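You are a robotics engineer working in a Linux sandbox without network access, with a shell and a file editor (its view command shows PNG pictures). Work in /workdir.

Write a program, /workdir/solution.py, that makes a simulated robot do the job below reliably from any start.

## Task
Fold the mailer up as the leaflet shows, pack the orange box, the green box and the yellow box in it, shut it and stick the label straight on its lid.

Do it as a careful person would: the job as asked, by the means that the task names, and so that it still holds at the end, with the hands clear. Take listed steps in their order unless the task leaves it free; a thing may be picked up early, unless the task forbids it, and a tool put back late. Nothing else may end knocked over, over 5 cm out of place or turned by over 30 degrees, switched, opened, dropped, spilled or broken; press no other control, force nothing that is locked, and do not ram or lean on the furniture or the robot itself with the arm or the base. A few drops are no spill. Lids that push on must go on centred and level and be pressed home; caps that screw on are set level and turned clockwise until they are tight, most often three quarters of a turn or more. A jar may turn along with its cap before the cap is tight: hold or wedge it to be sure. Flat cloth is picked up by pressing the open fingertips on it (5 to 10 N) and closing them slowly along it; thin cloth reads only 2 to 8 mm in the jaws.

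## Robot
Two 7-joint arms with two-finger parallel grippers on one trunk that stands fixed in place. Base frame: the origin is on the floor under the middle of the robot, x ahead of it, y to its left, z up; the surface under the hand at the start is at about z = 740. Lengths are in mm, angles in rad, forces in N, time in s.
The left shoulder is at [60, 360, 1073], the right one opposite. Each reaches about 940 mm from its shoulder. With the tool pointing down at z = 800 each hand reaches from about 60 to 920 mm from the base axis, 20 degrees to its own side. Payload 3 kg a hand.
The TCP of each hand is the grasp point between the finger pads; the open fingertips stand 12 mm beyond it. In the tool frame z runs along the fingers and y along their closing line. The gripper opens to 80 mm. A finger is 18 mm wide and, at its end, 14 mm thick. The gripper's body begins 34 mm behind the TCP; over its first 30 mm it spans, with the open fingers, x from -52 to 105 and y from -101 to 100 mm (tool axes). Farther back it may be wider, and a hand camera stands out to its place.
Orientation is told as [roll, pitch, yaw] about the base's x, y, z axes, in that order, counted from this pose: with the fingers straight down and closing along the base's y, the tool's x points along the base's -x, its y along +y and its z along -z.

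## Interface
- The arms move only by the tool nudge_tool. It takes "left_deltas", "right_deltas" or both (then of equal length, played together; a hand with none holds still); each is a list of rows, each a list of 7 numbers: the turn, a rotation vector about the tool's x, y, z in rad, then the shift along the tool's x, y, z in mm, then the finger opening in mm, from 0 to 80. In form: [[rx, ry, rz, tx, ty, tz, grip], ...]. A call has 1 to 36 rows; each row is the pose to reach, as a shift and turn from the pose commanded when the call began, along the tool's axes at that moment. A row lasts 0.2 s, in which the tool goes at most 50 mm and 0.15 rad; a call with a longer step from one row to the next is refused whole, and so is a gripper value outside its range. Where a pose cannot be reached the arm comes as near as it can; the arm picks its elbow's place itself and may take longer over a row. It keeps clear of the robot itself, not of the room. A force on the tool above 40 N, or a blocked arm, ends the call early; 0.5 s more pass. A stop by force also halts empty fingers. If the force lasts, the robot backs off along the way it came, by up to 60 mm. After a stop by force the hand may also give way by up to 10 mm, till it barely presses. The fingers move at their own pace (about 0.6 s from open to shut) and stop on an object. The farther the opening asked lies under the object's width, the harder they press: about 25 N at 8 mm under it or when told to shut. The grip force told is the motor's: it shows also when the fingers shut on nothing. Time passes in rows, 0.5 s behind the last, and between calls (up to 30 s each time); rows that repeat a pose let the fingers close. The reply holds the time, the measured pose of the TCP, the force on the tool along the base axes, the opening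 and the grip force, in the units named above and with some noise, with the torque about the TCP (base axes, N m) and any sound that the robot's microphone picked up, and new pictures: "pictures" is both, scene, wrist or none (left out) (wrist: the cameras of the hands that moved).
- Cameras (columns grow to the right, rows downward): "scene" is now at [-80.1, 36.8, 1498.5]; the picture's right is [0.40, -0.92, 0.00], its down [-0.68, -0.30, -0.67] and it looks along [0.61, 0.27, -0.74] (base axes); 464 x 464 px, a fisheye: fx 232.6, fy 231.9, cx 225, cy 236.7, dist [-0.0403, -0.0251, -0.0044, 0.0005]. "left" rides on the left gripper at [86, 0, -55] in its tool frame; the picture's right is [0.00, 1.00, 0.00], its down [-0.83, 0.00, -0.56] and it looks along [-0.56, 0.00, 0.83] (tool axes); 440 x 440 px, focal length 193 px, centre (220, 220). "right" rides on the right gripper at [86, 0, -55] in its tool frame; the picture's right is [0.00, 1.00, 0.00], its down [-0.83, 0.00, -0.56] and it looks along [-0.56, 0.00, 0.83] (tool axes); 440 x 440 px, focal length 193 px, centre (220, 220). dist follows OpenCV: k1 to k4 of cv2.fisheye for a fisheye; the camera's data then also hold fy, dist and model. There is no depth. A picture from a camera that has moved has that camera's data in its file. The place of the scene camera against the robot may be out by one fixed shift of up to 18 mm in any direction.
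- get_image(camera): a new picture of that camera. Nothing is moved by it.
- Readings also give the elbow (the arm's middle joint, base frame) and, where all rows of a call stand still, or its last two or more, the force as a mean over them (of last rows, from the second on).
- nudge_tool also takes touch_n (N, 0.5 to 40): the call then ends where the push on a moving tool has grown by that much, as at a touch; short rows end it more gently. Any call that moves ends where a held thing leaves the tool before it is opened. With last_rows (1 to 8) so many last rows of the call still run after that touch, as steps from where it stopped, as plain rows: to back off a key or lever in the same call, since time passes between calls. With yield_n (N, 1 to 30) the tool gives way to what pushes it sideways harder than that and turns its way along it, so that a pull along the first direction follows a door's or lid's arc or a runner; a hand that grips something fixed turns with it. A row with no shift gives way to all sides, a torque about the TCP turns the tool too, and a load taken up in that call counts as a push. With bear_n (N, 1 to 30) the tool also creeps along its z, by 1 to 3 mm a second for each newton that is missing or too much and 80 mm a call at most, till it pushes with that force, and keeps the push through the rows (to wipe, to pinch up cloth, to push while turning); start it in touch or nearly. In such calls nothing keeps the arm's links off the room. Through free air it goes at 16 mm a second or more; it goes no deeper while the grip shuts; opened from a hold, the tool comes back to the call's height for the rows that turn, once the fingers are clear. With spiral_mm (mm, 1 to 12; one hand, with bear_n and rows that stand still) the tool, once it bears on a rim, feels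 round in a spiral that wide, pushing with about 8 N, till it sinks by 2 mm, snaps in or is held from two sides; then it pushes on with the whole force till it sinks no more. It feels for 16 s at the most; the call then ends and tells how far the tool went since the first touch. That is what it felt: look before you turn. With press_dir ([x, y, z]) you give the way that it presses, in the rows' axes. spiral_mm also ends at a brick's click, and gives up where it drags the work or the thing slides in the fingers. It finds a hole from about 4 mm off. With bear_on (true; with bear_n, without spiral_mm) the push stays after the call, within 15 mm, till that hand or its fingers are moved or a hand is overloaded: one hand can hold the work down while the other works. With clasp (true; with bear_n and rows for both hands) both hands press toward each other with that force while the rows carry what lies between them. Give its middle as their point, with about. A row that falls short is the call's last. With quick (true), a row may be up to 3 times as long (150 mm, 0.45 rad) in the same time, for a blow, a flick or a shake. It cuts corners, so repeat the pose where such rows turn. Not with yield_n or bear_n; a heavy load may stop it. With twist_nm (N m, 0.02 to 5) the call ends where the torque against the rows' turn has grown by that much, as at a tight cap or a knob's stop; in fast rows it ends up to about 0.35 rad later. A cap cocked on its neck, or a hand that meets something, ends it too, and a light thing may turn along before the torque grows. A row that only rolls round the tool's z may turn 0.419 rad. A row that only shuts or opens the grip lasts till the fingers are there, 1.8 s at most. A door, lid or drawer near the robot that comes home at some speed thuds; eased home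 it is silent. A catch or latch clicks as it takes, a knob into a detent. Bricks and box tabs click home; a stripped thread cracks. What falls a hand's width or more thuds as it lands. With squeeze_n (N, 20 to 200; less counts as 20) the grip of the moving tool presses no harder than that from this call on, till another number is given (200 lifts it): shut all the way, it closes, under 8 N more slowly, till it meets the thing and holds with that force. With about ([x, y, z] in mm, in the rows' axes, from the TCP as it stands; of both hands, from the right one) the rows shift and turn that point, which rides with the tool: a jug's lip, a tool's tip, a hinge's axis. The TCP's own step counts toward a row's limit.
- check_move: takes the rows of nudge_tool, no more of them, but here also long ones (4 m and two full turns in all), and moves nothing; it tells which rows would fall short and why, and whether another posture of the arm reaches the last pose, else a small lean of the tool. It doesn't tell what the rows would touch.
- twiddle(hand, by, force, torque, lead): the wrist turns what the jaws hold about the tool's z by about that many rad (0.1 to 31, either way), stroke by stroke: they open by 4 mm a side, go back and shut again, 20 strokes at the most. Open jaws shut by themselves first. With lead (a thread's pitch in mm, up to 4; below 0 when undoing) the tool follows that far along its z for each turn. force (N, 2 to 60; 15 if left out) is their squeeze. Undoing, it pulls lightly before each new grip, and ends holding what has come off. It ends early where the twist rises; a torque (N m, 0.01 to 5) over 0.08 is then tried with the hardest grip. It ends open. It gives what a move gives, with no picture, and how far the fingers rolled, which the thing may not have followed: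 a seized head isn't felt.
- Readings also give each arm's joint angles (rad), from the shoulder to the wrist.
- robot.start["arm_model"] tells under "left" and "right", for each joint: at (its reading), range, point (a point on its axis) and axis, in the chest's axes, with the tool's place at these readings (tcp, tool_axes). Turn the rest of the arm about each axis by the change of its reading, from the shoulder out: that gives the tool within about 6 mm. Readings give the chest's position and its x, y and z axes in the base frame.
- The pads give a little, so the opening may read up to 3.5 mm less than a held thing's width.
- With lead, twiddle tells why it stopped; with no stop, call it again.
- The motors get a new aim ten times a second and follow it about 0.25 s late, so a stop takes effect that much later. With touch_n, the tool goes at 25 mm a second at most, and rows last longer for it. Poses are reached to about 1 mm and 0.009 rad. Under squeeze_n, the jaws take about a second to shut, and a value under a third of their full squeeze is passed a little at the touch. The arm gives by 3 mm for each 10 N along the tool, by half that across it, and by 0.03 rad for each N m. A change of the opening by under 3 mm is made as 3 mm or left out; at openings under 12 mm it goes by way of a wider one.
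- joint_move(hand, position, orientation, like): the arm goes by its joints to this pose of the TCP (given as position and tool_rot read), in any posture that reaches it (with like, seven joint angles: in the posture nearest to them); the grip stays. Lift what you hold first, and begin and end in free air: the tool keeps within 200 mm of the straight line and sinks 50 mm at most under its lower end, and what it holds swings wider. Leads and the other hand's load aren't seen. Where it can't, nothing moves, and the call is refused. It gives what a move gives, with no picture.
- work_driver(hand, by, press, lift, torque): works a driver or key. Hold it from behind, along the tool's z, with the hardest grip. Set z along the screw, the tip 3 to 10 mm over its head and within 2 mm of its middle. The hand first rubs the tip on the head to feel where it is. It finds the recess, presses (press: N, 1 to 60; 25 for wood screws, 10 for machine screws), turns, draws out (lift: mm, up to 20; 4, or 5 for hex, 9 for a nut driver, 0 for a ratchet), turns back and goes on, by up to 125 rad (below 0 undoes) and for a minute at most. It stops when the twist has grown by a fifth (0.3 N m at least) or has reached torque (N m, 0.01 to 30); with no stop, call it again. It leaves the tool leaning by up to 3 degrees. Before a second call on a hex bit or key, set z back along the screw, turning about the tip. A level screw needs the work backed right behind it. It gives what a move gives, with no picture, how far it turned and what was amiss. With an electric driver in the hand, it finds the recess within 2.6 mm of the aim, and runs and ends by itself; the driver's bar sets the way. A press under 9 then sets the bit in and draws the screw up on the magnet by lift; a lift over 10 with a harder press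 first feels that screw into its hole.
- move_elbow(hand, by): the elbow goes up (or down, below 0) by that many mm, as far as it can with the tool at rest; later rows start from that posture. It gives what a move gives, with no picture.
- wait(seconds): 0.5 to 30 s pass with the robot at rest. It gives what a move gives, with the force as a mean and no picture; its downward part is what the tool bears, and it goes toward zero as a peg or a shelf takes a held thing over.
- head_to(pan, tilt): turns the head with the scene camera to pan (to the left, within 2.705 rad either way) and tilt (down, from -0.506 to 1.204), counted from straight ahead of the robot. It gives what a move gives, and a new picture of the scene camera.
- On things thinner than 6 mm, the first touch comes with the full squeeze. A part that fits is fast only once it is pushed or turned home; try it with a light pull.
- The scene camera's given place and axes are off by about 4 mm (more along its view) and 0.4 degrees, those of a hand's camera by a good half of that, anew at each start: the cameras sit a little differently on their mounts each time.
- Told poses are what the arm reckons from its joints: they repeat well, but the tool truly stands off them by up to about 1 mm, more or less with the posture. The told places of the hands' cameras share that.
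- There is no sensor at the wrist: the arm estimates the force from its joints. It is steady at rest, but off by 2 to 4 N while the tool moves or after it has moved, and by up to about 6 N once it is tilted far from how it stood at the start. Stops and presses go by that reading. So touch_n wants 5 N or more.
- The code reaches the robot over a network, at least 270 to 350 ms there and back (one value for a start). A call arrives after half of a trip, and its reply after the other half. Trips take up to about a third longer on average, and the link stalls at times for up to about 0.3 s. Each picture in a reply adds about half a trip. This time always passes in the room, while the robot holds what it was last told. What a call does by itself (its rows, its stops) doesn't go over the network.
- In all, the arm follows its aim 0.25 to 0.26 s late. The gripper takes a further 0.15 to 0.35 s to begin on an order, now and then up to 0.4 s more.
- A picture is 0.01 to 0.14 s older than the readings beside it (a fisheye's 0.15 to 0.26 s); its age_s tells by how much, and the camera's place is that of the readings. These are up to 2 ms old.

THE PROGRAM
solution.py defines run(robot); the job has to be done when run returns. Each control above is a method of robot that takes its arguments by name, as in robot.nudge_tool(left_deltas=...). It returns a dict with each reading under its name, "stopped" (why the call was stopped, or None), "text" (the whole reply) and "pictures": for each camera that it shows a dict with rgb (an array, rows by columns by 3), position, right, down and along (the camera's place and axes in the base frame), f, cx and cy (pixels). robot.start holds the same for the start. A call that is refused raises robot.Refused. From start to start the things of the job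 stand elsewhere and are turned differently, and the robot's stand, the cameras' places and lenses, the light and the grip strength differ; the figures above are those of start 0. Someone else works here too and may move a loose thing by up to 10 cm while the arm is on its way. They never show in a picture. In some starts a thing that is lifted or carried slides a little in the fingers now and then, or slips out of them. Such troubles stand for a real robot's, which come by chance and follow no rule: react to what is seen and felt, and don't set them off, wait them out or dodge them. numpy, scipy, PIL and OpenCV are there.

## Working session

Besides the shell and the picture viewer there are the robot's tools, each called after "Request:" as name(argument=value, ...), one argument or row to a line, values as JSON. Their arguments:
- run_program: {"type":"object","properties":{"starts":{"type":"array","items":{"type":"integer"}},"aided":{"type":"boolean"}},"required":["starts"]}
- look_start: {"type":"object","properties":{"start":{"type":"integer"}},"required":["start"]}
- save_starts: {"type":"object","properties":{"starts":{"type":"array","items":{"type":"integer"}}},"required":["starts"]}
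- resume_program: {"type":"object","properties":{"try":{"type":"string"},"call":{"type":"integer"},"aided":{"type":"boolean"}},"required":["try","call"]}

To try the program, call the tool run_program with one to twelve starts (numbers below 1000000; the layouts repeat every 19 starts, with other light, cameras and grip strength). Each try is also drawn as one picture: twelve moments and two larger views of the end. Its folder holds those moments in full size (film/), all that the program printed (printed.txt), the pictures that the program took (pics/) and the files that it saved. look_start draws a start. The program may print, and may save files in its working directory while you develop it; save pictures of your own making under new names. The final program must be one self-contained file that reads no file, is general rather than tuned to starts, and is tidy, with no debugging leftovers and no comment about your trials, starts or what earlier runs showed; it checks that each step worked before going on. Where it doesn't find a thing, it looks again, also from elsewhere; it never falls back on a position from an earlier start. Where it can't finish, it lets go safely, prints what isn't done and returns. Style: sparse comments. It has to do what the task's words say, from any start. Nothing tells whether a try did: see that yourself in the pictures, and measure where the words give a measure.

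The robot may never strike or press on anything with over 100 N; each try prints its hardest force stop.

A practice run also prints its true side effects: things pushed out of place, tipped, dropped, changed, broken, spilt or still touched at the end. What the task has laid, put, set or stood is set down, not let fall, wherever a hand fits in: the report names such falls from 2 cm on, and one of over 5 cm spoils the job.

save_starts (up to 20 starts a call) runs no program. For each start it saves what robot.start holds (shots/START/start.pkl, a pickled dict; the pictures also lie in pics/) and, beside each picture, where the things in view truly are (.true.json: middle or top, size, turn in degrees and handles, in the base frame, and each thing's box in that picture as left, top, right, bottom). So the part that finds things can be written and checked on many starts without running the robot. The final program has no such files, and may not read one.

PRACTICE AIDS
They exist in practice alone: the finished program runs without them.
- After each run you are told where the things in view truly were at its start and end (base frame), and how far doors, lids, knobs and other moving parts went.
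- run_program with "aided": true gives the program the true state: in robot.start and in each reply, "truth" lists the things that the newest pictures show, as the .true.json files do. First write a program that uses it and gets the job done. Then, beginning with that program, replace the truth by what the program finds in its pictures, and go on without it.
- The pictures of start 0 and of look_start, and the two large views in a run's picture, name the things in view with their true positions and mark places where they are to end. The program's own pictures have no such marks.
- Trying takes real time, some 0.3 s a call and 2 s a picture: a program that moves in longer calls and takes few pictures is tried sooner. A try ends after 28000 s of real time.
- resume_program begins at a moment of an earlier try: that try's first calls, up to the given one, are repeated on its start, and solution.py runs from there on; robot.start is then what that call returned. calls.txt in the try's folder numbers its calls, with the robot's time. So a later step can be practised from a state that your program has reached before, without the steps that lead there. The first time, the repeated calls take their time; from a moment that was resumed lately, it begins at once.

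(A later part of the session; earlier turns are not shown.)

```bash
cd /workdir && sed -n 600,843p src/e_job.py
```

```text
        for frame, x, y in spots + [(self.mailer, x, y) for x, y in ((0, -230), (120, -260), (-70, -200))]:
            view = self.box_view(tcp(hand(), (x - 10, y, 220), 80), frame)
            below = dict(frame, **dict(zip('xy', place((x, y, 0), frame))))
            self.boxes = {other: find_box(view, other, below, self.board, (170, 245)) for other in self.boxes}
            if self.boxes[name]:
                return
        raise Trouble(f'the {name} box cannot be found')

    def pick(self, name):
        """Takes a box, looking at it until it has stayed put; returns the frame that it was taken in."""
        self.go(1, *self.aside(1))
        self.find_boxes(name)
        for height in (80, 40, 40, 40, 40, 40):
            frame, opening = self.choose_grip(name)
            self.boxes[name] = find_box(self.box_view(at_box(name, height, opening), frame), name, frame, self.board)
            if not self.boxes[name]:
                raise Trouble(f'the {name} box is not where it was')
            if height < 80 and distance(frame, self.boxes[name]) < 6:
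                break
        frame, opening = self.choose_grip(name)
        self.go(-1, at_box(name, 20, opening), at_box(name, 0, opening), *[at_box(name, 0, 0)] * 4, frame=frame, step=5)
        if abs(self.arms.width(-1) - BOXES[name][1] + 2) > 5:
            raise Trouble(f'the {name} box is not in the jaws')
        self.boxes[name] = None
        return frame

    def put_back(self, name, frame):
        """Sets a box down along an arc about its free end, which lays it flat if it hangs."""
        reach = BOXES[name][0] / 2 + SLOTS[name][2]
        arc = [shifted(at_box(name, 2 + reach * sin(angle), 0), (reach * (1 - cos(angle)), 0, 0)) for angle in range(80, -1, -5)]
        self.go(-1, self.lifted(-1, 165))
        self.go(-1, shifted(arc[0], 90 * UP), *arc, frame=frame, step=30)

    def pack(self, name):
        (x, y, z), tilt, _, _ = SLOTS[name]
        axes, opening = hand(180, 90, tilt), BOXES[name][1] + 7

        def way(grip):
            return [tcp(hand(), (-25, -170, 125), grip), tcp(axes, (x, 0.7 * y, 120), grip), tcp(axes, (x, 0.8 * y, z + 25), grip)]

        frame = self.pick(name)
        try:
            self.go(-1, at_box(name, 100, 0), frame=frame, step=25, carrying=True)
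            view, = self.peek({-1: way(0)[:1]}, step=30, carrying=True)
            if swing(view, name, *self.arms.pose(-1)) > 25:
                raise Trouble(f'the {name} box has swung down in the jaws')
            self.go(-1, *way(0)[1:], step=30, carrying=True)
            self.go(-1, tcp(axes, (x, y, z)), step=4, carrying=True)
        except Trouble:
            if self.arms.width(-1) > 20:
                self.put_back(name, frame)
            raise
        self.fly({-1: [tcp(axes, (x, y, z), opening)] * 4 + way(opening)[::-1]}, step=30)

    # -- Shutting --

    def fold_tuck(self):
        """Pinches the tuck flap from the side and rolls it forward."""
        def jaws(angle, y=-72, grip=0):
            point = knee(0) + 52 * np.array([-sin(angle), 0, cos(angle)]) + (0, y, 0)
            return tcp(turn((0, 1, 0), -angle) @ hand(90, -90, 90), point, grip)

        self.pin(1)
        self.fly({-1: [jaws(0, -230, 70), jaws(0, -130, 70)]})
        self.go(-1, jaws(0, -72, 70), *[jaws(0)] * 4, step=20)
        self.go(-1, *map(jaws, [*range(5, 101, 5), 100, 100, 100, *range(95, 59, -5)]))
        self.fly({-1: [jaws(58, -72, 30)] * 3 + [jaws(58, -220, 30)]}, step=25)
        self.let_go(1)

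    def fold_wing(self, side):
        """Brings a wing round with one finger and squeezes it against the lid."""
        def jaws(x, y, grip=60):
            return at(hand(-90 * side, 90 * side, 80), (x + grip / 2, side * y, 145), grip)

        def round_to(angle):
            radius = np.interp(angle, [0, 90, 150], [48, 46, 42])
            x = 66 - radius * sin(angle) + 1.5 * cos(angle) + np.interp(angle, [80, 100], [14, 0])
            return jaws(x, 87.5 + radius * cos(angle) + 1.5 * sin(angle), 60 if angle < 115 else 68 - x)

        self.pin(-side)
        self.fly({side: [jaws(106, 220), jaws(106, 135)]}, step=30)
        self.go(side, *map(round_to, range(0, 111, 10)))
        self.go(side, *map(round_to, range(115, 156, 5)), step=4)
        self.arms.wait(4)
        self.fly({side: [*map(round_to, range(145, 114, -10)), jaws(24, 85), jaws(24, 130), jaws(24, 220)]}, step=15)
        self.let_go(-side)

    def shut_lid(self):
        """Straddles the crease of the tuck flap, carries the lid down with the flap bent in, and presses it home."""
        def jaws(x, z, grip):
            return at(hand(90), (x + grip / 2, 0, z), grip)

        def hug(lid, tuck, radius):
            angle = lid + tuck
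            x, _, z = knee(lid) + [1.5 * cos(angle) - radius * sin(angle), 0, 1.5 * sin(angle) + radius * cos(angle)]
            rear = 62.2 + (1.5 - (z - 74.5) * sin(lid)) / cos(lid)
            return jaws(x, z, min(80, rear - x))

        def on_lid(lid, radius):
            return jaws(-17.8 - radius * sin(lid) + 1.5 * cos(lid), 74.5 + radius * cos(lid) + 1.5 * sin(lid), 80)

        self.go(1, tcp(hand(90), (20, 230, 300), 60))
        self.pin(-1)
        self.fly({1: [jaws(34, 290, 60), jaws(34, 255, 60)]})
        self.go(1, jaws(34, 230, 60), jaws(31, 213, 60), jaws(27, 195, 60), jaws(22, 180, 60), hug(0, 112, 48), step=5)
        self.go(1, *[hug(lid, 112, np.interp(lid, [20, 40, 61], [48, 44, 36])) for lid in range(3, 58, 3)])
        self.go(1, *[hug(lid, np.interp(lid, [62, 70], [112, 106]), np.interp(lid, [58, 70], [37, 27])) for lid in range(58, 71, 2)])
        self.go(1, on_lid(68, 50), on_lid(66, 72), on_lid(67, 95), on_lid(80, 97), step=4)
        self.go(1, on_lid(88, 100), on_lid(92, 100), on_lid(92, 100), step=2)
        self.fly({1: [on_lid(70, 100), jaws(-100, 200, 80)]}, step=15)
        self.let_go(-1)

    # -- The label --

    def peel_label(self):
        self.go(-1, *self.aside(-1))
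        for x, z in ((45, 110), (45, 70), (30, 90), (60, 90), (45, 70)):
            views = self.peek({1: [tcp(hand(), (x, 0, z), 80)]}, frame=self.label)
            before, found = self.label, find_label(views, self.label)
            self.label = found or find_feeder(views + self.overview(), self.table) or before
            if found and z < 100 and distance(before, found) < 3:
                break
        else:
            raise Trouble('the label cannot be made out')
        end, inward = np.array([-41.0, 0, 0]), np.array([sin(45), 0, -cos(45)])
        self.fly({1: [nip(end - 60 * inward + 80 * UP, 40), nip(end - 40 * inward, 40)]}, frame=self.label)
        self.go(1, nip(end, 40), *[nip(end + up * UP, grip) for grip, up in ((30, 0), (20, 0), (10, 1), (0, 3), (0, 4), (0, 4), (0, 4))],
                frame=self.label, step=8)
        self.go(1, nip(end + (39, 0, 104)), frame=self.label, step=5, carrying=True)

    def stick_label(self):
        """Sets the hanging label's far edge on the lid, lays it down, and pins it while the jaws let go."""
        def corner(x, z, grip=0, tilt=45):
            return nip(np.array([x - 1, 0, z]), grip, tilt, grip / 2)

        def arc(angle):
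            return corner(58.7 - 98 * cos(angle), 75 + 98 * sin(angle), 0, np.interp(angle, [10, 53], [52, 45]))

        presser = hand(-40, -40, 40)
        self.fly({1: [corner(0, 180)]}, step=12, carrying=True)
        self.go(1, corner(0, 170), corner(0, 154), step=3, carrying=True)
        self.go(1, *map(arc, range(51, 14, -3)))
        self.go(1, corner(-36.5, 92, 0, 52), step=2)
        self.go(-1, tcp(hand(-60, -60, 40), (60, -230, 200)))
        self.press(-1, presser, np.array([35, -10, 76.5]), 0, 2.5, against(presser, (100, -100, 150)))
        self.go(1, *[corner(-36.5, 92, grip, 52) for grip in (4, 8, 12, 12, 12)])
        self.go(1, corner(-45, 92, 12, 52), corner(-75, 86, 12, 52), step=2)
        self.fly({1: [corner(-85, 105, 12, 52), corner(-70, 180, 12, 45), *self.aside(1)]}, step=25)
        self.fly({-1: [against(presser, (35, -10, 95)), at(hand(), (35, 0, 95))]}, step=20)
        # The lid's free end gives way by a few mm.
        for x, y, _ in block((42, 14, -14, -42), (-20, 20), [0]):
            self.go(-1, *[at(hand(), (x, y, z + 0.045 * x)) for z in (82, 77, 74.5, 72.5, 70.5, 70.5, 82)])

    def check_label(self):
        self.look()
        middle = dict(self.mailer, z=TABLE + 76.5)
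        label = find_label([view for view in self.views if view.camera.name != 'scene'], middle)
        if not label or distance(label, middle) > 20:
            raise Trouble('the label is not seen straight on the lid')

    # -- The order of work --

    def attempt(self, step, rooms, angles=(), done=None):
        """Does a step and looks at what came of it, up to five times.

        angles gives, for each crease that moves, the angle it should come to rest at and by how much it may miss.
        """
        angles = dict(angles)
        for _ in range(5):
            trouble = None
            try:
                if rooms and self.mailer['lid'] < 30:
                    self.make_room(rooms)
                step()
            except Trouble as error:
                trouble = error
                self.withdraw()
            self.look({crease: float(angle) for crease, (angle, _) in angles.items()})
            folded = all(abs(self.mailer[crease] - angle) <= slack for crease, (angle, slack) in angles.items())
            if done() if done else folded and not trouble:
                return
        raise trouble or Trouble('it does not look as it should')

    def squared(self):
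        depth = local((self.mailer['x'], self.mailer['y'], 0), self.table)[0]
        return 88 < depth < 110 and abs(self.mailer['yaw'] - self.table['yaw']) < 3

    def shut(self):
        return self.mailer['lid'] > 81 and self.mailer['back'] > 85 and self.mailer['tuck'] > 65

    def steps(self):
        rooms = list(ROOM)

        def step(action, room, angles=(), done=None):
            return lambda: self.attempt(action, rooms[rooms.index(room):] if room else [], angles, done)

        def ears(wall, angle):
            return {(wall + ' ear', side): (angle, 90) for side in HANDS}

        def inward(side):
            return {('front ear', side): (85, 25), ('back ear', side): (85, 25), 'front': (80, 20), 'back': (64, 25)}

        def double(side):
            return {('outer', side): (90, 6), ('top', side): (80, 40), ('inner', side): (100, 40),
                    ('front ear', side): (90, 25), ('back ear', side): (90, 25), 'front': (89, 8), 'back': (89, 8)}

        def pack(name):
            self.attempt(lambda: self.pack(name), rooms[rooms.index('pack'):], (), lambda: packed(self.views, name, self.mailer))
            del self.boxes[name]

        return [
            ('find the things', self.survey),
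            ('lay the blank square', step(lambda: self.square_up(rooms), None, (), self.squared)),
            ('raise the front wall', step(self.raise_front, None, {'front': (86, 8), **ears('front', -26)})),
            ('raise a wing', step(self.raise_wing, 'wing', {('wing', -1): (30, 13), ('wing', 1): (0, 15)})),
            ('raise the back wall', step(self.raise_back, 'back', {'back': (82, 7), 'lid': (0, 20), ('wing', -1): (33, 30),
                                                                  **ears('back', -4)})),
            ('fold in the right ears', step(lambda: self.fold_ears(-1), 'right ears', inward(-1))),
            ('fold in the left ears', step(lambda: self.fold_ears(1), 'left ears', inward(1))),
            ('stand the walls upright', step(self.stand_walls, 'left ears', {'front': (90, 6), 'back': (88, 5), ('wing', 1): (0, 20)})),
            ('fold and lock the left wall', step(lambda: self.fold_wall(1), 'left wall', double(1))),
            ('flatten the right wing', step(self.flatten_wing, 'right wall', {('wing', -1): (-4, 14)})),
            ('fold and lock the right wall', step(lambda: self.fold_wall(-1), 'right wall', double(-1))),
            *[(f'pack the {name} box', lambda name=name: pack(name)) for name in BOXES],
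            ('fold the tuck flap', step(self.fold_tuck, 'lid', {'tuck': (51, 14), 'lid': (0, 15)})),
            ('fold the right wing', step(lambda: self.fold_wing(-1), 'lid', {('wing', -1): (90, 15), 'lid': (0, 15)})),
            ('fold the left wing', step(lambda: self.fold_wing(1), 'lid', {('wing', 1): (90, 15), 'lid': (0, 15)})),
            ('shut the lid', step(self.shut_lid, 'lid', {'lid': (90, 0), 'back': (90, 0), 'tuck': (89, 0)}, self.shut)),
            ('peel the label', self.peel_label),
            ('stick the label on', self.stick_label),
            ('check the label', self.check_label)]


def run(robot):
    job = Job(robot)
    steps = job.steps()
    for i, (_, step) in enumerate(steps):
        try:
            step()
        except Trouble as trouble:
            job.withdraw()
            print(f'Stopped: {trouble}. Not done: ' + ', '.join(name for name, _ in steps[i:]) + '.')
            return
    print('The mailer is folded, packed, shut and labelled.')
```

```bash
cd /workdir && cat src/a_geom.py src/b_pics.py
```

```text
"""Fold a mailer, pack three boxes in it, shut it and stick the label on its lid.

Lengths are in mm and angles in degrees. The mailer's own frame has its origin on the
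table under the middle of the floor panel, x toward the lid and y to the left.
A side is 1 for left and -1 for right.
"""
import cv2
import numpy as np
from scipy.spatial.transform import Rotation

TABLE = 740.0
UP = np.array([0.0, 0.0, 1.0])
HANDS = {1: 'left', -1: 'right'}
DOWN = np.diag([-1.0, 1.0, -1.0])


class Trouble(Exception):
    """A step did not go as it should."""


def sin(angle):
    return np.sin(np.radians(angle))


def cos(angle):
    return np.cos(np.radians(angle))


def heading(angle):
    return np.array([cos(angle), sin(angle), 0.0])


def turn(axis, angle):
    x, y, z = axis
    cross = np.array([[0, -z, y], [z, 0, -x], [-y, x, 0]])
    return np.eye(3) + sin(angle) * cross + (1 - cos(angle)) * cross @ cross


def place(points, pose):
    """Points of a thing's own frame in the base frame."""
    return np.asarray(points, float) @ turn(UP, pose['yaw']).T + [pose['x'], pose['y'], pose['z']]


def local(points, pose):
    return (np.asarray(points, float) - [pose['x'], pose['y'], pose['z']]) @ turn(UP, pose['yaw'])


def block(xs, ys, zs):
    return np.array([(x, y, z) for x in xs for y in ys for z in zs], float)


def patch(x0, x1, y0, y1, z=0.0, gap=10):
    """A level rectangle as evenly spread points."""
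    xs, ys = (np.linspace(a, b, int((b - a) / gap) + 2) for a, b in ((x0, x1), (y0, y1)))
    return block(xs, ys, [z])


def ring(half_x, half_y, z=0.0, gap=10):
    points = patch(-half_x, half_x, -half_y, half_y, z, gap)
    return points[np.isclose(abs(points[:, :2]), [half_x, half_y]).any(1)]


# ---- The mailer ----

def mirrored(half):
    return half + [(x, -y) for x, y in half[::-1]]


def die_cut():
    """Each panel of the flat blank: its parent, a point and the axis of its crease, and its outline."""
    ear = [(63.5, 95), (132.3, 95), (130.3, 126), (117, 151.7), (66, 151.7), (63.5, 148)]
    wing = [(137, 87.5), (142, 105), (154, 123), (170, 138), (187, 150), (225, 150), (247, 87.5)]
    panels = {
        'floor': (None, None, None, mirrored([(-61.5, 98.5), (61.5, 98.5)])),
        'front': ('floor', (-61.5, 0), (0, 1), mirrored([(-134.5, 95), (-61.5, 95)])),
        'back': ('floor', (61.5, 0), (0, -1), mirrored([(61.5, 95), (134.5, 95)])),
        'lid': ('back', (134.5, 0), (0, -1), mirrored([(134.5, 87.5), (254, 87.5)])),
        'tuck': ('lid', (254, 0), (0, -1), mirrored([(254, 81.5), (302, 81.5), (315, 76), (320, 64)]))}
    for side in HANDS:
        for name, parent, outline in (
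                ('front ear', 'front', [(-x, y) for x, y in ear]),
                ('back ear', 'back', ear),
                ('wing', 'lid', wing),
                ('outer', 'floor', [(-62.3, 98.5), (62.3, 98.5), (62.3, 171.4), (-62.3, 171.4)]),
                ('top', ('outer', side), [(-58.5, 171.4), (58.5, 171.4), (58.5, 178.2), (-58.5, 178.2)]),
                ('inner', ('top', side), [(-58.3, 178.2), (58.3, 178.2), (55, 248), (-55, 248)])):
            outline = [(x, side * y) for x, y in outline]
            panels[name, side] = (parent, (0, outline[0][1]), (side, 0), outline)
    return panels


PANELS = die_cut()
SLABS = {name: np.array([(x, y, z) for z in (0, 3) for x, y in panel[3]]) for name, panel in PANELS.items()}


def mailer_bodies(state):
    """The corners of each panel, for a state that holds the pose and the angle of each crease."""
    frames = {'floor': (turn(UP, state['yaw']), place((0, 0, 0), state))}
    for name, (parent, point, axis, _) in PANELS.items():
        if parent:
            axes, origin = frames[parent]
            hinge, fold = np.array([*point, 1.5]), turn((*axis, 0), state[name])
            frames[name] = axes @ fold, origin + axes @ (hinge - fold @ hinge)
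    return [SLABS[name] @ axes.T + origin for name, (axes, origin) in frames.items()]


def surface(bodies, gap=12):
    """Points spread over slabs."""
    points = []
    for body in bodies:
        face = body[len(body) // 2:]
        for a, b in zip(face, np.roll(face, 1, 0)):
            for rim in np.linspace(a, b, int(np.linalg.norm(a - b) / gap) + 1, endpoint=False):
                points += [rim, (rim + face.mean(0)) / 2]
    return np.array(points)


# ---- Pictures ----

# Ranges of hue and strength in the plane of log(red / green) and log(blue / green).
COLOURS = {'brown': (-80, -30, 0.17, 1.2), 'blue': (105, 160, 0.25, 9), 'orange': (-60, -15, 0.7, 9),
           'yellow': (-100, -70, 0.6, 9), 'green': (-180, -125, 0.4, 9)}


class Camera:
    """What is learnt about a camera: its white, and how far it sits off its told place."""

    def __init__(self, name, picture):
        self.name = name
        rgb = cv2.blur(picture['rgb'], (3, 3)).reshape(-1, 3) + 1.0
        rgb = rgb[(rgb[:, 1] > 80) & (rgb.max(1) < 252)]
        counts, edges, _ = np.histogram2d(*np.log(rgb[:, ::2] / rgb[:, 1:2]).T, 60, [(-0.3, 0.3)] * 2)
        peak = np.unravel_index(cv2.GaussianBlur(counts, (0, 0), 1.5).argmax(), counts.shape)
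        red, blue = np.exp(edges[list(peak)] + 0.005)
        self.white, self.grey = np.float32([red, 1, blue]), np.float32(np.median(rgb[:, 1]))
        self.fix = np.zeros(7)  # shift, turn, and by how many pixels things look too fat


class View:
    def __init__(self, camera, picture, opening=None):
        self.camera, self.picture = camera, picture
        self.centre = np.array(picture['position'], float)
        self.axes = np.array([picture[key] for key in ('right', 'down', 'along')], float)
        self.rgb = (picture['rgb'] / camera.white).astype(np.float32) + 1
        smooth = cv2.GaussianBlur(self.rgb, (0, 0), 0.7)
        red, blue = np.log(smooth[..., ::2] / smooth[..., 1:2]).transpose(2, 0, 1)
        self.hue, self.strength = np.degrees(np.arctan2(blue, red)), np.hypot(red, blue) * (smooth.max(2) > 25)
        self.maps = {name: self.tinted(*limits) for name, limits in COLOURS.items()}
        self.maps['warm'] = np.clip((self.rgb[..., 0] - self.rgb[..., 2]) / (self.rgb[..., 0] + 10), -0.05, 0.4) / 0.35
        self.maps['light'] = np.log(self.rgb.mean(2) / camera.grey)
        self.maps['dark'] = np.float32((self.maps['light'] < -0.6) & (self.strength < 0.35))
        self.clear = np.ones(self.hue.shape, np.float32)
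        if opening is not None:
            self.hide_hand(opening)

    def tinted(self, first, last, weakest, strongest):
        return np.float32((self.hue > first) & (self.hue < last) & (self.strength > weakest) & (self.strength < strongest))

    def hide_hand(self, opening):
        axes = np.array([(0, 1, 0), (-0.828, 0, -0.561), (-0.561, 0, 0.828)])
        parts = [block((-19, 19), (-150, 150), (-31, -32))]
        for inner in (opening / 2 - 2, -opening / 2 + 2):
            outer = inner + np.sign(inner or 1) * np.array([19, 32])
            parts.append(np.vstack([block((-11, 11), (inner, outer[0]), [14]), block((-12, 12), (inner, outer[1]), [-32])]))
        for part in parts:
            seen = (part - (86, 0, -55)) @ axes.T
            paint(self.clear, seen[:, :2] / seen[:, 2:] * self.picture['f'] + (self.picture['cx'], self.picture['cy']), 0)
        self.clear[-50:] = 0

    def project(self, points):
        picture, fix = self.picture, self.camera.fix
        seen = (points - self.centre) @ self.axes.T - fix[:3]
        x, y, z = np.moveaxis(seen - np.cross(np.radians(fix[3:6]), seen), -1, 0)
        if picture.get('model') == 'fisheye':
            radius = np.hypot(x, y) + 1e-9
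            angle = np.arctan2(radius, z)
            scale = angle * np.polyval([*picture['dist'][::-1], 1], angle ** 2) / radius
        else:
            scale = 1 / np.maximum(z, 10)
        return np.stack([picture['cx'] + picture['f'] * x * scale,
                         picture['cy'] + picture.get('fy', picture['f']) * y * scale], -1)

    def cover(self, bodies):
        """The mask of convex bodies."""
        mask = np.zeros(self.clear.shape, np.float32)
        for pixels in np.split(self.project(np.vstack(bodies)), np.cumsum([len(b) for b in bodies[:-1]], dtype=int)):
            paint(mask, pixels, 1)
        return mask


def paint(image, pixels, value):
    hull = cv2.convexHull(np.int32(np.round((pixels - 0.5) * 16)))
    cv2.fillConvexPoly(image, hull, value, shift=4)


def sample(image, pixels):
    grid = np.float32(pixels - 0.5).reshape(len(pixels), -1, 2)
    return cv2.remap(image, grid, None, cv2.INTER_LINEAR).reshape(pixels.shape[:-1])


def from_above(views, key, grid):
    """The mean of one map over the views, at a grid of points."""
    total, count = 0, 0
    for view in views:
        pixels = view.project(grid)
        clear = sample(view.clear, pixels)
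        total, count = total + clear * sample(view.maps[key], pixels), count + clear
    return np.float32(total / np.maximum(count, 0.9))


def match(views, pattern, centre, span, yaws, cell):
    """Where a pattern of (map, weight, points) fits best on the table: the pose and its score."""
    reach = int(max(np.hypot(*points[:, :2].T).max() for _, _, points in pattern) / cell) + 2
    xs, ys = (middle + cell * np.arange(-(half // cell) - reach, half // cell + reach + 1)
              for middle, half in zip(centre, span))
    layers = []
    for key, weight, points in pattern:
        for z in np.unique(points[:, 2]):
            seen = from_above(views, key, np.stack(np.meshgrid(xs, ys, TABLE + z, indexing='ij'), -1)[:, :, 0])
            layers.append((seen, weight / len(points), points[points[:, 2] == z]))
    best = None, -np.inf
    for yaw in yaws:
        scores = 0
        for seen, weight, points in layers:
            kernel = np.zeros((2 * reach + 1,) * 2, np.float32)
            np.add.at(kernel, tuple(np.round(points @ turn(UP, -yaw) / cell + reach).astype(int).T[:2]), weight)
            scores = scores + cv2.matchTemplate(seen, kernel, cv2.TM_CCORR)
        i, j = np.unravel_index(scores.argmax(), scores.shape)
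        if scores[i, j] > best[1]:
            best = dict(x=xs[i + reach], y=ys[j + reach], z=TABLE, yaw=float(yaw)), scores[i, j]
    return best


def contour(view, bodies):
    """Points along the silhouette, as mixes of the bodies' corners, and their outward normals."""
    pixels = view.project(np.vstack(bodies))
    mixes, normals, first = [], [], 0
    for body in bodies:
        hull = first + cv2.convexHull(np.float32(pixels[first:first + len(body)]), returnPoints=False).ravel()
        first += len(body)
        for i, j in zip(hull, np.roll(hull, -1)):
            along = pixels[j] - pixels[i]
            length = np.linalg.norm(along)
            count = min(int(length / 3), 100)
            for share in (np.arange(count) + 0.5) / max(count, 1):
                mix = np.zeros(len(pixels))
                mix[i], mix[j] = 1 - share, share
                mixes.append(mix)
                normals.append((along[1] / length, -along[0] / length))
    return np.reshape(mixes, (-1, len(pixels))), np.reshape(normals, (-1, 2))


def edges(view, key, bodies, reach):
    """Where one map falls off near the silhouette: the mixes, the normals and the pixels found."""
    mixes, normals = contour(view, bodies)
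    if not len(mixes):
        return mixes, normals, normals
    pixels = view.project(mixes @ np.vstack(bodies))
    steps = np.arange(-reach - 1.5, reach + 1.6, 0.5)
    probes = pixels[:, None] + steps[:, None] * normals[:, None]
    profile = sample(cv2.GaussianBlur(view.maps[key], (0, 0), 0.8), probes)
    fall = profile[:, :-4] - profile[:, 4:]
    peak = (fall * (1 - 0.3 * (steps[2:-2] / reach) ** 2))[:, 1:-1].argmax(1) + 1
    before, top, after = (fall[np.arange(len(fall)), peak + i] for i in (-1, 0, 1))
    offset = steps[peak + 2] + 0.25 * np.clip((before - after) / np.minimum(before + after - 2 * top, -1e-6), -2, 2)
    good = (top > 0.3) & (sample(view.clear, probes).min(1) > 0.99)
    good &= sample(view.cover(bodies), probes[:, steps > 1.9]).max(1) < 0.5
    return mixes[good], normals[good], (pixels + offset[:, None] * normals)[good]


def fit(views, key, shape, state, doubts, reaches=(8, 5, 3, 2, 2), calibrate=False):
    """Fits the silhouette of shape(state) to the views; doubts gives the free values and their spreads."""
    cameras = list({view.camera: None for view in views}) if calibrate else []
    names, state = list(doubts), dict(state)
    values = np.concatenate([[state[name] for name in names]] + [camera.fix for camera in cameras])
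    prior, spread = values.copy(), list(doubts.values())
    for camera in cameras:
        spread += [10, 10, 10, 0.4, 0.4, 0.4, 0.5] if camera.name == 'scene' else [2, 2, 2.5, 0.25, 0.25, 0.25, 0.5]
    spread = np.array(spread, float)

    def adopt(values):
        state.update(zip(names, values))
        for camera, fix in zip(cameras, np.reshape(values[len(names):], (-1, 7))):
            camera.fix = fix.copy()
        return shape(state)

    def misses(values):
        corners = np.vstack(adopt(values))
        return np.concatenate([((view.project(mixes @ corners) - found) * normals).sum(1) + view.camera.fix[6]
                               for view, (mixes, normals, found) in zip(views, seen)])

    for reach in reaches:
        seen = [edges(view, key, adopt(values), reach) for view in views]
        miss = misses(values)
        slopes = np.array([(misses(values + step) - miss) * 100 for step in np.diag(spread / 100)]).T
        move = np.zeros(len(values))
        for _ in range(4):
            weights = 0.5 / (1 + ((miss + slopes @ move) / (0.3 * reach)) ** 2) ** 2
            weighted = slopes.T * weights
            move = -np.linalg.solve(weighted @ slopes + np.eye(len(values)), weighted @ miss + (values - prior) / spread)
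        values = values + move * spread
    adopt(values)
    return state


def overlap(views, key, bodies, excused=None):
    """How well the bodies and the colour near them cover each other, from 0 to 1; in one place any colour will do."""
    both = either = 0
    for view in views:
        mask = view.cover(bodies)
        colour = view.maps[key] * cv2.dilate(mask, np.ones((25, 25), np.uint8))
        if excused is not None:
            colour = np.maximum(colour, mask * view.cover([excused]))
        both, either = both + (mask * colour * view.clear).sum(), either + (np.maximum(mask, colour) * view.clear).sum()
    return both / max(either, 1)
```

```bash
cd /workdir && cat src/c_find.py src/d_arms.py; cat t_sw.py; cat lk.py
```

```text
# ---- Finding things ----

BOXES = {'orange': (78, 46), 'green': (64, 42), 'yellow': (56, 36)}
BOARD = block((-65, 65), (-140, 140), (0, 8))
LABEL = block((-57, 57), (-38, 38), [0])


def best_angle(views, state, crease):
    """The angle of one crease that explains the brown best; the present one unless another is clearly better."""
    weights = [(2 * view.maps['brown'] - 1) * view.clear for view in views]

    def score(angle):
        bodies = mailer_bodies({**state, crease: angle})
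        return sum((view.cover(bodies) * weight).sum() for view, weight in zip(views, weights))

    other = max(range(-30, 125, 6), key=lambda angle: score(angle) - 0.5 * abs(angle - state[crease]))
    return float(other) if score(other) > score(state[crease]) + 60 else state[crease]


def find_mailer(views, state, moved=(), span=None):
    """The mailer near a guess, with the creases that may have moved; with a span it is sought that far off."""
    state = dict(state)
    if span:
        points = local(surface(mailer_bodies(state)), state) * (0.96, 0.96, 1)
        points[:, 2] = np.round(points[:, 2] / 25) * 25
        yaws = state['yaw'] + np.arange(-60, 61, 5)
        state.update(match(views, [('brown', 1, points)], (state['x'], state['y']), span, yaws, 8)[0])
    doubts = {'x': 20, 'y': 20, 'yaw': 5}
    doubts.update({name: 8 if name in moved else 2 for name in PANELS if name in moved or state.get(name)})
    state = fit(views, 'warm', mailer_bodies, state, doubts, (12, 8, 5))
    for _ in range(3):
        before = dict(state)
        for crease in moved:
            state[crease] = best_angle(views, state, crease)
        settled = state == before
        state = fit(views, 'warm', mailer_bodies, state, doubts, (5, 3, 2, 2))
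        if settled:
            break
    # Boxes and label are not brown.
    contents = block((-58, 58), (-45, 45), [77]) if state['lid'] > 60 else block((-58, 58), (-90, 90), (3, 20))
    return state if overlap(views, 'brown', mailer_bodies(state), place(contents, state)) > 0.9 else None


def find_table(views, mailer):
    """A frame on the table's near edge, at y = 0."""
    xs, ys = np.arange(mailer['x'] - 350, mailer['x'], 1.0), np.arange(-400.0, 401, 8)
    grid = block(xs, ys, [TABLE]).reshape(len(xs), len(ys), 3)
    # The head sees roughly where the top begins; only the hands see its edge without the face below it.
    top = from_above([view for view in views if view.camera.name == 'scene'], 'light', grid + (10, 0, 0)) > -0.35
    rise = 0
    for view in views:
        if view.camera.name != 'scene':
            pixels = view.project(grid)
            light, clear = sample(view.maps['light'], pixels), sample(view.clear * (1 - view.maps['brown']), pixels)
            rise = rise + np.clip(light[6:] - light[:-6], 0, 0.3) * (clear[6:] * clear[:-6] > 0.99) * top[6:]
    best = None, 0.05 * len(ys)
    for yaw in np.arange(-8, 8.1, 0.5):
        votes = sum(np.roll(column, round(y * sin(yaw))) for column, y in zip(rise.T, ys))
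        votes = np.convolve(votes, np.ones(5) / 5, 'same')
        if votes.max() > best[1]:
            best = dict(x=xs[votes.argmax() + 3], y=0.0, z=TABLE, yaw=yaw), votes.max()
    return best[0]


def seek(views, pattern, table, yaws, cell):
    """Matches a pattern anywhere on the table."""
    return match(views, pattern, (table['x'] + 260, 0), (230, 640), yaws, cell)


def find_board(views, table):
    pose, score = seek(views, [('blue', 1, ring(52, 128, 8)), ('blue', -1, ring(80, 155, 8))], table, range(0, 180, 6), 8)
    if score > 0.3:
        return fit(views, 'blue', lambda state: [place(BOARD, state)], pose, dict(x=10, y=10, yaw=4))


def find_feeder(views, table):
    """The label's frame on the feeder, x away from its free end."""
    body = np.vstack([patch(-25, 78, y, y + 6, 72) for y in (-53, 47)] + [patch(66, 78, -45, 45, 72)])
    pattern = [('dark', 1, body), ('dark', 0.5, patch(-20, 70, -45, 45, 20)), ('dark', -1, patch(-20, 48, -28, 28, 75)),
               ('dark', -0.3, ring(100, 100, 75))]
    pose, score = seek(views, pattern, table, range(-60, 61, 6), 6)
    if score > 0.5:
        return dict(pose, z=TABLE + 75.5)


def label_map(view):
    view.maps['label'] = 2.5 * np.clip(cv2.morphologyEx(view.maps['light'], cv2.MORPH_CLOSE, np.ones((9, 9))), -0.3, 0.5)


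def find_label(views, guess):
    for view in views:
        label_map(view)
    pose = fit(views, 'label', lambda state: [place(LABEL, state)], guess, dict(x=15, y=15, yaw=8), (14, 10, 6, 3, 2, 2))
    seen = sum(len(edges(view, 'label', [place(LABEL, pose)], 1.5)[0]) for view in views)
    if seen > 0.5 * sum(len(contour(view, [place(LABEL, pose)])[0]) for view in views):
        return pose


def box_body(name, pose):
    length, width = BOXES[name]
    return place(block((-length / 2, length / 2), (-width / 2, width / 2), (0, 16)), pose)


def vivid(view, name):
    """A box's colour where it is too bright to be card in shadow."""
    return view.maps[name] * (view.rgb.max(2) > 0.4 * view.camera.grey)


def find_box(view, name, guess, board, span=(140, 140)):
    """A box in a close view, within a span of a guess."""
    length, width = BOXES[name]
    first, last = COLOURS[name][:2]
    tint = view.tinted(first - 8, last + 8, 0.2, 9)
    near = view.cover([place(block((-span[0], span[0]), (-span[1], span[1]), (0, 24)), guess)]) * view.clear
    count, parts = cv2.connectedComponents(np.uint8(cv2.dilate(tint * near, np.ones((3, 3)))))
    sizes = np.bincount(parts.ravel(), (vivid(view, name) * near).ravel(), count)
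    pattern = [('box', 1, patch(-length / 2, length / 2, -width / 2, width / 2, 16, 3))]
    for part in np.argsort(-sizes)[:min(3, (sizes > 40).sum())]:
        view.maps['box'] = np.zeros_like(tint)
        paint(view.maps['box'], np.argwhere((parts == part) & (tint > 0))[:, ::-1] + 0.5, 1)
        pose = match([view], pattern, (guess['x'], guess['y']), [max(span)] * 2, range(0, 180, 6), 3)[0]
        if (abs(local((pose['x'], pose['y'], 0), board)[:2]) < (65, 140)).all():
            pose['z'] += 8
        pose = fit([view], 'box', lambda state: [box_body(name, state)], pose, dict(x=10, y=10, yaw=10), (10, 8, 5, 3, 2))
        if overlap([view], 'box', [box_body(name, pose)]) > 0.55:
            return pose


def packed(views, name, mailer):
    inside = place(block((-58, 58), (-90, 90), (3, 20)), mailer)
    return sum((vivid(view, name) * view.cover([inside]) * view.clear).sum() for view in views) > 20


# ---- The arms ----
# A waypoint is the TCP's place, the tool's axes and the opening of the jaws.

def hand(camera=180, lean=0, tilt=0):
    """Tool axes: fingers down and the camera toward one heading, then the wrist tilted toward another."""
    return turn(heading(lean + 90), tilt) @ turn(UP, camera - 180) @ DOWN


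def at(axes, point, grip=0, spot=(0, 0, 12)):
    """The waypoint that puts a spot of the tool, by default between the fingertips, on a point."""
    return np.array(point, float) - axes @ spot, axes, grip


def tcp(axes, point, grip=0):
    return at(axes, point, grip, (0, 0, 0))


def fingertips(grip):
    return block((-9, 9), (-grip / 2 - 14, -grip / 2, grip / 2, grip / 2 + 14), [12])


def against(axes, point, grip=0, normal=UP, blend=0.2):
    """The waypoint at which the foremost corners of the fingertips touch a surface at a point."""
    corners = fingertips(grip) @ axes.T
    depth = -corners @ normal
    middle = np.average(corners, 0, np.exp((depth - depth.max()) / blend))
    return np.array(point, float) - middle + normal * (depth.max() + middle @ normal), axes, grip


def placed(waypoint, pose):
    point, axes, grip = waypoint
    return place(point, pose), turn(UP, pose['yaw']) @ axes, grip


def shifted(waypoint, by):
    return waypoint[0] + by, *waypoint[1:]


def lean_and_spin(axes):
    """Tool axes as three numbers that blend without winding the wrist the long way round."""
    axis = np.cross(-UP, axes[:, 2])
    size = np.linalg.norm(axis)
    lean = axis * np.arctan2(size, -axes[2, 2]) / max(size, 1e-12)
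    spun = Rotation.from_rotvec(-lean).as_matrix() @ axes @ DOWN
    return np.array([lean[0], lean[1], np.arctan2(spun[1, 0], spun[0, 0])])


def blend(start, end, share):
    a, b, spin = lean_and_spin(start[1]) * (1 - share) + lean_and_spin(end[1]) * share
    axes = Rotation.from_rotvec([a, b, 0]).as_matrix() @ turn(UP, np.degrees(spin)) @ DOWN
    return start[0] + (end[0] - start[0]) * share, axes, end[2]


class Arms:
    """Moves the hands through waypoints of the base frame and keeps track of what they are told."""

    def __init__(self, robot):
        self.robot, self.reply, self.clicked = robot, robot.start, False
        self.aim = {side: (*self.pose(side), min(self.width(side), 80.0)) for side in HANDS}

    def pose(self, side):
        point, angles = (self.reply[HANDS[side] + key] for key in ('_position', '_tool_rot'))
        return np.array(point, float), Rotation.from_euler('xyz', angles).as_matrix() @ DOWN

    def width(self, side):
        return self.reply[HANDS[side] + '_width']

    def joints(self, side):
        return [float(angle) for angle in self.reply[HANDS[side] + '_joint angles']]

    def settle(self, sides=HANDS):
        """Takes the measured poses as the commanded ones, which they are in free air and after a stop."""
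        for side in sides:
            self.aim[side] = (*self.pose(side), self.aim[side][2])

    def rows(self, paths, step, swing):
        rows, last = [], {side: self.aim[side] for side in paths}
        for i in range(max(map(len, paths.values()))):
            goal = {side: path[min(i, len(path) - 1)] for side, path in paths.items()}
            count = 1 + int(max(max(np.linalg.norm(goal[side][0] - last[side][0]) / step,
                                    np.linalg.norm(lean_and_spin(goal[side][1]) - lean_and_spin(last[side][1])) / swing)
                                for side in paths) - 0.001)
            rows += [{side: blend(last[side], goal[side], (j + 1) / count) for side in paths} for j in range(count)]
            last = goal
        return rows

    def move(self, paths, step=45, swing=0.13, carrying=False, pictures=None):
        """Follows a path with one hand or both, by at most step mm and swing rad in a row."""
        rows = self.rows(paths, step, swing)
        while rows:
            batch, rows = rows[:36], rows[36:]
            options = {'pictures': pictures} if pictures and not rows else {}
            for side in paths:
                origin, axes, _ = self.aim[side]
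                options[HANDS[side] + '_deltas'] = [
                    [*Rotation.from_matrix(axes.T @ row[side][1]).as_rotvec().tolist(),
                     *((row[side][0] - origin) @ axes).tolist(), float(row[side][2])] for row in batch]
            try:
                self.reply = self.robot.nudge_tool(**options)
            except self.robot.Refused as refusal:
                raise Trouble(str(refusal))
            self.aim.update(batch[-1])
            self.clicked |= 'click' in self.reply['text']
            wanted = dict(self.aim)
            stop = self.reply['stopped'] or 'out of reach' in self.reply['text'] and 'a pose is out of reach'
            if stop:
                self.settle()
                if carrying or 'left the tool' not in stop:
                    raise Trouble(stop)
                idle = {side: [wanted[side]] for side in HANDS if side not in paths}
                if idle:
                    self.move(idle, step=2)
                gaps = [sum(np.linalg.norm(row[side][0] - self.aim[side][0]) for side in paths) for row in batch]
                rows = batch[np.argmin(gaps):] + rows
        return self.reply

    def unwind(self, side):
        """Brings an elbow that has swung aside back up; the hand needs plenty of room."""
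        name, joints = HANDS[side], self.joints(side)
        like = [joints[0] + joints[2], 0, 0, joints[3], 0, joints[5], joints[6]]
        try:
            self.reply = self.robot.joint_move(hand=name, position=self.reply[name + '_position'],
                                               orientation=self.reply[name + '_tool_rot'], like=like)
        except self.robot.Refused:
            return
        self.settle([side])

    def wait(self, seconds):
        self.reply = self.robot.wait(seconds=seconds)
import cv2,numpy as np
from lk import m,load,views,show
ims=[]
for r in ('095_start9','095_start6','095_start13','095_start14','095_start3','095_start11'):
    out=[]
    for d in load(r):
        if d['kind']=='swing':
            v,=views(d); name,a,o=d['args']; out.append((name[0],o))
            if len(ims)<12 and (len(out)<2 or out[-1]!=out[-2]):
                im=v.picture['rgb'].copy(); held,sl,_=m.at_box(name,0,0); body=(m.box_body(name,dict(x=0,y=0,z=0,yaw=0))-held)@sl
                c=v.cover([body@a[1].T+a[0]]); im[(cv2.dilate(c,np.ones((3,3)))-c)>0]=(255,0,255)
                im=cv2.resize(im[170:390,110:330],(330,330)); cv2.putText(im,f'{r[4:]} {o}',(5,20),0,0.6,(255,0,0),2); ims.append(im)
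    print(r,out)
while len(ims)%4: ims.append(ims[0]*0)
cv2.imwrite('v/a.png',np.vstack([np.hstack(ims[i:i+4]) for i in range(0,len(ims),4)])[...,::-1])
import pickle,glob,cv2,numpy as np,types,sys
src=''.join(open(f).read() for f in sorted(glob.glob('/workdir/src/*.py')))
m=types.ModuleType('m'); exec(compile(src,'m','exec'),m.__dict__)
def load(r):
    f=open(glob.glob(f'/workdir/runs/*{r}*')[0]+'/looks.pkl','rb'); out=[]
    while True:
        try: out.append(pickle.load(f))
        except EOFError: return out
def states(r): return pickle.load(open(glob.glob(f'/workdir/runs/*{r}*')[0]+'/states.pkl','rb'))
def views(d):
    cams={}
    for n,c in d['cams'].items(): cams[n]=m.Camera.__new__(m.Camera); cams[n].__dict__.update(c)
    return [m.View(cams[n],{**p,'rgb':cv2.imdecode(p['rgb'],1)},o) for n,p,o in d['pics']]
def show(rows,name='a'):
    R=[]
    for row in rows:
        ims=[]
        for im in row:
            if im.ndim==2: im=np.dstack([np.uint8(np.clip(im,0,1)*255)]*3)
            ims.append(cv2.resize(np.uint8(im),(440,440)))
        R.append(np.hstack(ims))
    w=max(r.shape[1] for r in R); R=[np.pad(r,((0,0),(0,w-r.shape[1]),(0,0))) for r in R]
    cv2.imwrite(f'/workdir/v/{name}.png',np.vstack(R)[...,::-1])
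def tint(v):
    im=v.picture['rgb'].copy()//2
    for k,c in (('orange',(255,0,0)),('green',(0,255,0)),('yellow',(255,255,0))): im[v.maps[k]>0]=c
    return im
```

```bash
cd /workdir && cat dev.py; cat build.py; ls runs | tail -20; ls runs/094_start3/pics | sed -n 265,285p
```

```text
# ======== DEV ========
import pickle, time, traceback, base64, zlib
STATE = None
STOP = None
DENSE = ()
KEYS = ()
SHORT = {'front': 'F', 'back': 'B', 'lid': 'lid', 'tuck': 'tuck', **{(k, s): n + v for s, n in ((1, 'l'), (-1, 'r')) for k, v in {'front ear': 'FE', 'back ear': 'BE', 'wing': 'W', 'outer': 'O', 'top': 'T', 'inner': 'I'}.items()}}
LONG = {'mailer front wall': 'front', 'mailer back wall': 'back', 'mailer lid': 'lid', 'mailer tuck flap': 'tuck', **{f'mailer {HANDS[s]} {a}': (k, s) for s in HANDS for a, k in {'front ear': 'front ear', 'back ear': 'back ear', 'lid wing': 'wing', 'outer wall': 'outer', 'wall top': 'top', 'inner wall': 'inner'}.items()}}
QR = np.array([[-2.86, -1.73, -2.86, 0.1, -2.86, -0.58, -3.65], [2.86, 1.73, 2.86, 3.04, 2.86, 3.12, 2.08]])
def L(*a):
    with open('log.txt', 'a') as f: print(*a, file=f)
def truth_of(reply):
    T = {}
    for t in reply.get('truth') or []:
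        if t['name'] in LONG: T[LONG[t['name']]] = t['now']
        elif t['name'] == 'mailer': T.update(x=t['centre'][0], y=t['centre'][1], yaw=(t['yaw'] + 180) % 180 - 90, tilt=t['tilt'], zz=t['centre'][2])
        else: T[t['name']] = t
    return T
def fmt(p): return '(%.1f,%.1f,%.1f)' % (p['x'], p['y'], p['yaw']) if p and 'x' in p else str(None)
class Proxy:
    def __init__(s, r, n=0): s.r, s.n, s.Refused, s.start, s.job, s.last, s.T = r, n, r.Refused, r.start, None, r.start, {}
    def __getattr__(s, name):
        f = getattr(s.r, name)
        def call(**k):
            where = [fr for fr in traceback.extract_stack() if fr.name not in ('move', 'both', 'go', 'fly', 'call', 'peek', 'wait', '<lambda>')][-1]
            dense = name == 'nudge_tool' and 'pictures' not in k and any(fr.name in DENSE for fr in traceback.extract_stack())
            if dense: k['pictures'] = 'both'
            try: rep = f(**k)
            except s.Refused as e:
                L('   REFUSED', where.name, e); raise
            s.n += 1; s.last = rep if rep['pictures'] else s.last; s.T.update(truth_of(rep))
            msg = ''
            for side, h in HANDS.items():
                if h + '_deltas' in k:
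                    o, ax, _ = s.job.arms.aim[side]; want = o + ax @ np.array(k[h + '_deltas'][-1][3:6])
                    e = (np.array(rep[h + '_position']) - want) @ turn(UP, s.job.mailer['yaw'])
                    msg += ' %s[%d] e=%s w=%.1f' % (h[0], len(k[h + '_deltas']), ','.join('%.1f' % v for v in e), rep[h + '_width']) + (' g=%.0f' % rep[h + '_grip_force'] if rep[h + '_grip_force'] > 2 and rep[h + '_width'] > 1 else '')
                q = np.array(rep[h + '_joint angles']); mg = np.minimum(q - QR[0], QR[1] - q)
                if h + '_deltas' in k and mg.min() < 0.15 or k.get('hand') == h: msg += ' %sq=%s' % (h[0], ','.join('%.1f' % v for v in q))
                F = np.array(rep[h + '_ft_force']) @ turn(UP, s.job.mailer['yaw'])
                if np.abs(F).max() > 4: msg += ' %sF=%s' % (h[0], ','.join('%.0f' % v for v in F))
            odd = [l for l in rep['text'].split('\n') if any(w in l for w in ('reach', 'heard', 'short', 'itself', 'near'))]
            L(s.n, 't=%.0f' % rep['clock'], '%s:%d' % (where.name, where.lineno), msg, 'STOP ' + rep['stopped'][:90] if rep['stopped'] else '', *[l[:200] for l in odd])
            if dense:
                T = truth_of(rep); L('        T', fmt(T), 'tilt', T.get('tilt'), *['%s=%.1f' % (n, T[k]) for k, n in SHORT.items() if abs(T.get(k, 0)) > 2.5 and (not KEYS or n in KEYS)])
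            return rep
        return call
def pack_pics(views):
    return [(v.camera.name, {**v.picture, 'rgb': cv2.imencode('.png', v.picture['rgb'])[1]}, v.opening) for v in views]
_vinit = View.__init__
def vinit(s, c, p, opening=None): _vinit(s, c, p, opening); s.opening = opening
View.__init__ = vinit
PX = None
def record(kind, views, *args):
    with open('looks.pkl', 'ab') as f:
        pickle.dump(dict(kind=kind, n=PX.n, pics=pack_pics(views), args=args, truth=truth_of(PX.last), cams={n: dict(c.__dict__) for n, c in PX.job.cameras.items()}), f)
_fm, _fl, _fb, _pk = find_mailer, find_label, find_box, packed
def find_mailer(views, state, moved=(), span=None):
    t = time.process_time(); out = _fm(views, state, moved, span); record('mailer', views, dict(state), list(moved), span, out); T = truth_of(PX.last)
    if out: L('   SEEN', fmt(out), 'true', fmt(T), 'tilt', T.get('tilt'), 'ov=%.2f' % overlap(views, 'brown', mailer_bodies(out)), *['%s=%.0f/%s' % (n, out[k], '%.0f' % T[k] if k in T else '?') for k, n in SHORT.items() if abs(out[k]) > 2.5 or abs(T.get(k, 0)) > 2.5], 'cpu %.1f' % (time.process_time() - t))
    else: L('   NOT SEEN span', span, 'true', fmt(T), *['%s=%.0f' % (n, T[k]) for k, n in SHORT.items() if abs(T.get(k, 0)) > 2.5])
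    return out
def tt(name):
    t = truth_of(PX.last).get(name); return t and (t['centre'], t['yaw'], t['tilt'])
def find_label(views, guess):
    out = _fl(views, guess); record('label', views, dict(guess), out); L('   LABEL', fmt(out), 'true', tt('label')); return out
def find_box(view, name, guess, board, *a):
    out = _fb(view, name, guess, board, *a); record('box', [view], name, dict(guess), board, a, out); L('   BOX', name, fmt(out), 'true', tt(name + ' box')); return out
def packed(views, name, mailer):
    out = _pk(views, name, mailer); record('packed', views, name, dict(mailer), out); t = tt(name + ' box')
    L('   PACKED', name, out, t and (local(t[0], mailer).round(), t[1] - round(mailer['yaw']), t[2])); return out
_sw = swing
def swing(view, name, *a):
    out = _sw(view, name, *a); record('swing', [view], name, a, out); L('   SWING', name, out); return out
_bp = Job.best_place
def best_place(s, rooms, depths):
    g, gap = _bp(s, rooms, depths); L('   ROOM', rooms[0], 'now %.0f' % s.gaps(rooms[0], s.mailer)[0], 'best', fmt(g), '%.0f' % gap); return g, gap
Job.best_place = best_place
_att = Job.withdraw
def withdraw(s):
    import sys
    L('   WITHDRAW', str(sys.exc_info()[1])[:60], *[f'{fr.name}:{fr.lineno}' for fr in traceback.extract_tb(sys.exc_info()[2])]); _att(s)
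Job.withdraw = withdraw
def run(robot):
    global PX
    st = pickle.loads(zlib.decompress(base64.b64decode(STATE))) if STATE else None
    PX = px = Proxy(robot, st['n'] if st else 0)
    if st: px.start = dict(robot.start, pictures={})
    job = px.job = Job(px)
    if st:
        job.__dict__.update(st['job'])
        for n, d in st['cams'].items(): job.cameras[n] = Camera.__new__(Camera); job.cameras[n].__dict__.update(d)
        if st['boxes']: job.look()
    steps = job.steps(); states = {}
    for i, (name, step) in enumerate(steps):
        if st and i < st['i']: continue
        states[i] = dict(i=i, name=name, n=px.n, boxes=name.startswith('pack'), job={k: pickle.loads(pickle.dumps(v)) for k, v in job.__dict__.items() if k not in ('robot', 'arms', 'cameras', 'views')}, cams={n: dict(c.__dict__) for n, c in job.cameras.items()})
        pickle.dump(states, open('states.pkl', 'wb'))
        if i == STOP: print('stopped before', name); return
        L('==', i, name, 'call', px.n)
        try: step()
        except Trouble as trouble:
            job.withdraw(); print(f'Stopped in {i} {name}: {trouble}'); L('FAILED', name, trouble); return
        except Exception:
            L('FAILED', traceback.format_exc()); raise
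        if i == 0: L('   table', fmt(job.table), 'board', fmt(job.board), 'label', fmt(job.label), *[(n, c.fix.round(1)) for n, c in job.cameras.items()])
    L('DONE'); print('done')
"""build.py [stop=N] [from=RUN:STEP] [x=extra.py] | final"""
import sys,glob,pickle,zlib,base64
s=''.join(open(f).read() for f in sorted(glob.glob('/workdir/src/*.py')))
A=dict(a.split('=') for a in sys.argv[1:] if '=' in a)
if 'final' not in sys.argv:
    d=open('/workdir/dev.py').read()
    if 'stop' in A: d=d.replace('STOP = None','STOP = '+A['stop'])
    if 'dense' in A: d=d.replace('DENSE = ()','DENSE = '+repr(A['dense'].split(',')))
    if 'tries' in A: s=s.replace('for _ in range(5):\n            trouble','for _ in range(%s):\n            trouble'%A['tries'])
    if 'split' in A: s=s.replace('batch, rows = rows[:36], rows[36:]','k = %s if any(fr.name in DENSE for fr in traceback.extract_stack()) else 36; batch, rows = rows[:k], rows[k:]'%A['split'])
    if 'keys' in A: d=d.replace('KEYS = ()','KEYS = '+repr(A['keys'].split(',')))
    if 'from' in A:
        run,i=A['from'].split(':'); run=glob.glob(f'/workdir/runs/{run}*')[0]; st=pickle.load(open(run+'/states.pkl','rb'))[int(i)]
        d=d.replace('STATE = None','STATE = '+repr(base64.b64encode(zlib.compress(pickle.dumps(st))).decode())); print('resume',run.split('/')[-1],'call',st['n'],st['name'])
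    s+=d
    if 'x' in A: s+=open(A['x']).read()
open('/workdir/solution.py','w').write(s); compile(s,'s','exec')
089_start12
090_start12
091_start12
092_start1
092_start12
092_start2
092_start3
093_start1
093_start2
093_start3
093_start4
094_start3
095_start10
095_start11
095_start13
095_start14
095_start3
095_start5
095_start6
095_start9
```

```bash
cd /workdir && ls runs/094_start3 runs/094_start3/pics | head -30; ls runs/094_start3/pics | wc -l; ls runs/094_start3/pics | grep -E "^27[0-9]|^280"; grep -nE "^27[0-9] |^280 " runs/094_start3/log.txt | cut -c1-160
```

```text
runs/094_start3:
calls.txt
film
film.png
log.txt
looks.pkl
pics
printed.txt
solution.py
states.pkl

runs/094_start3/pics:
259_left.json
259_left.png
259_right.json
259_right.png
259_scene.json
259_scene.png
260_left.json
260_left.png
260_scene.json
260_scene.png
261_left.json
261_left.png
261_scene.json
261_scene.png
262_right.json
262_right.png
262_scene.json
262_scene.png
158
270_right.json
270_right.png
270_scene.json
270_scene.png
271_right.json
271_right.png
271_scene.json
271_scene.png
272_right.json
272_right.png
272_scene.json
272_scene.png
273_right.json
273_right.png
273_scene.json
273_scene.png
274_right.json
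274_right.png
274_scene.json
274_scene.png
275_right.json
275_right.png
275_scene.json
275_scene.png
276_right.json
276_right.png
276_scene.json
276_scene.png
277_right.json
277_right.png
277_scene.json
277_scene.png
278_right.json
278_right.png
278_scene.json
278_scene.png
279_right.json
279_right.png
279_scene.json
279_scene.png
280_right.json
280_right.png
280_scene.json
280_scene.png
```

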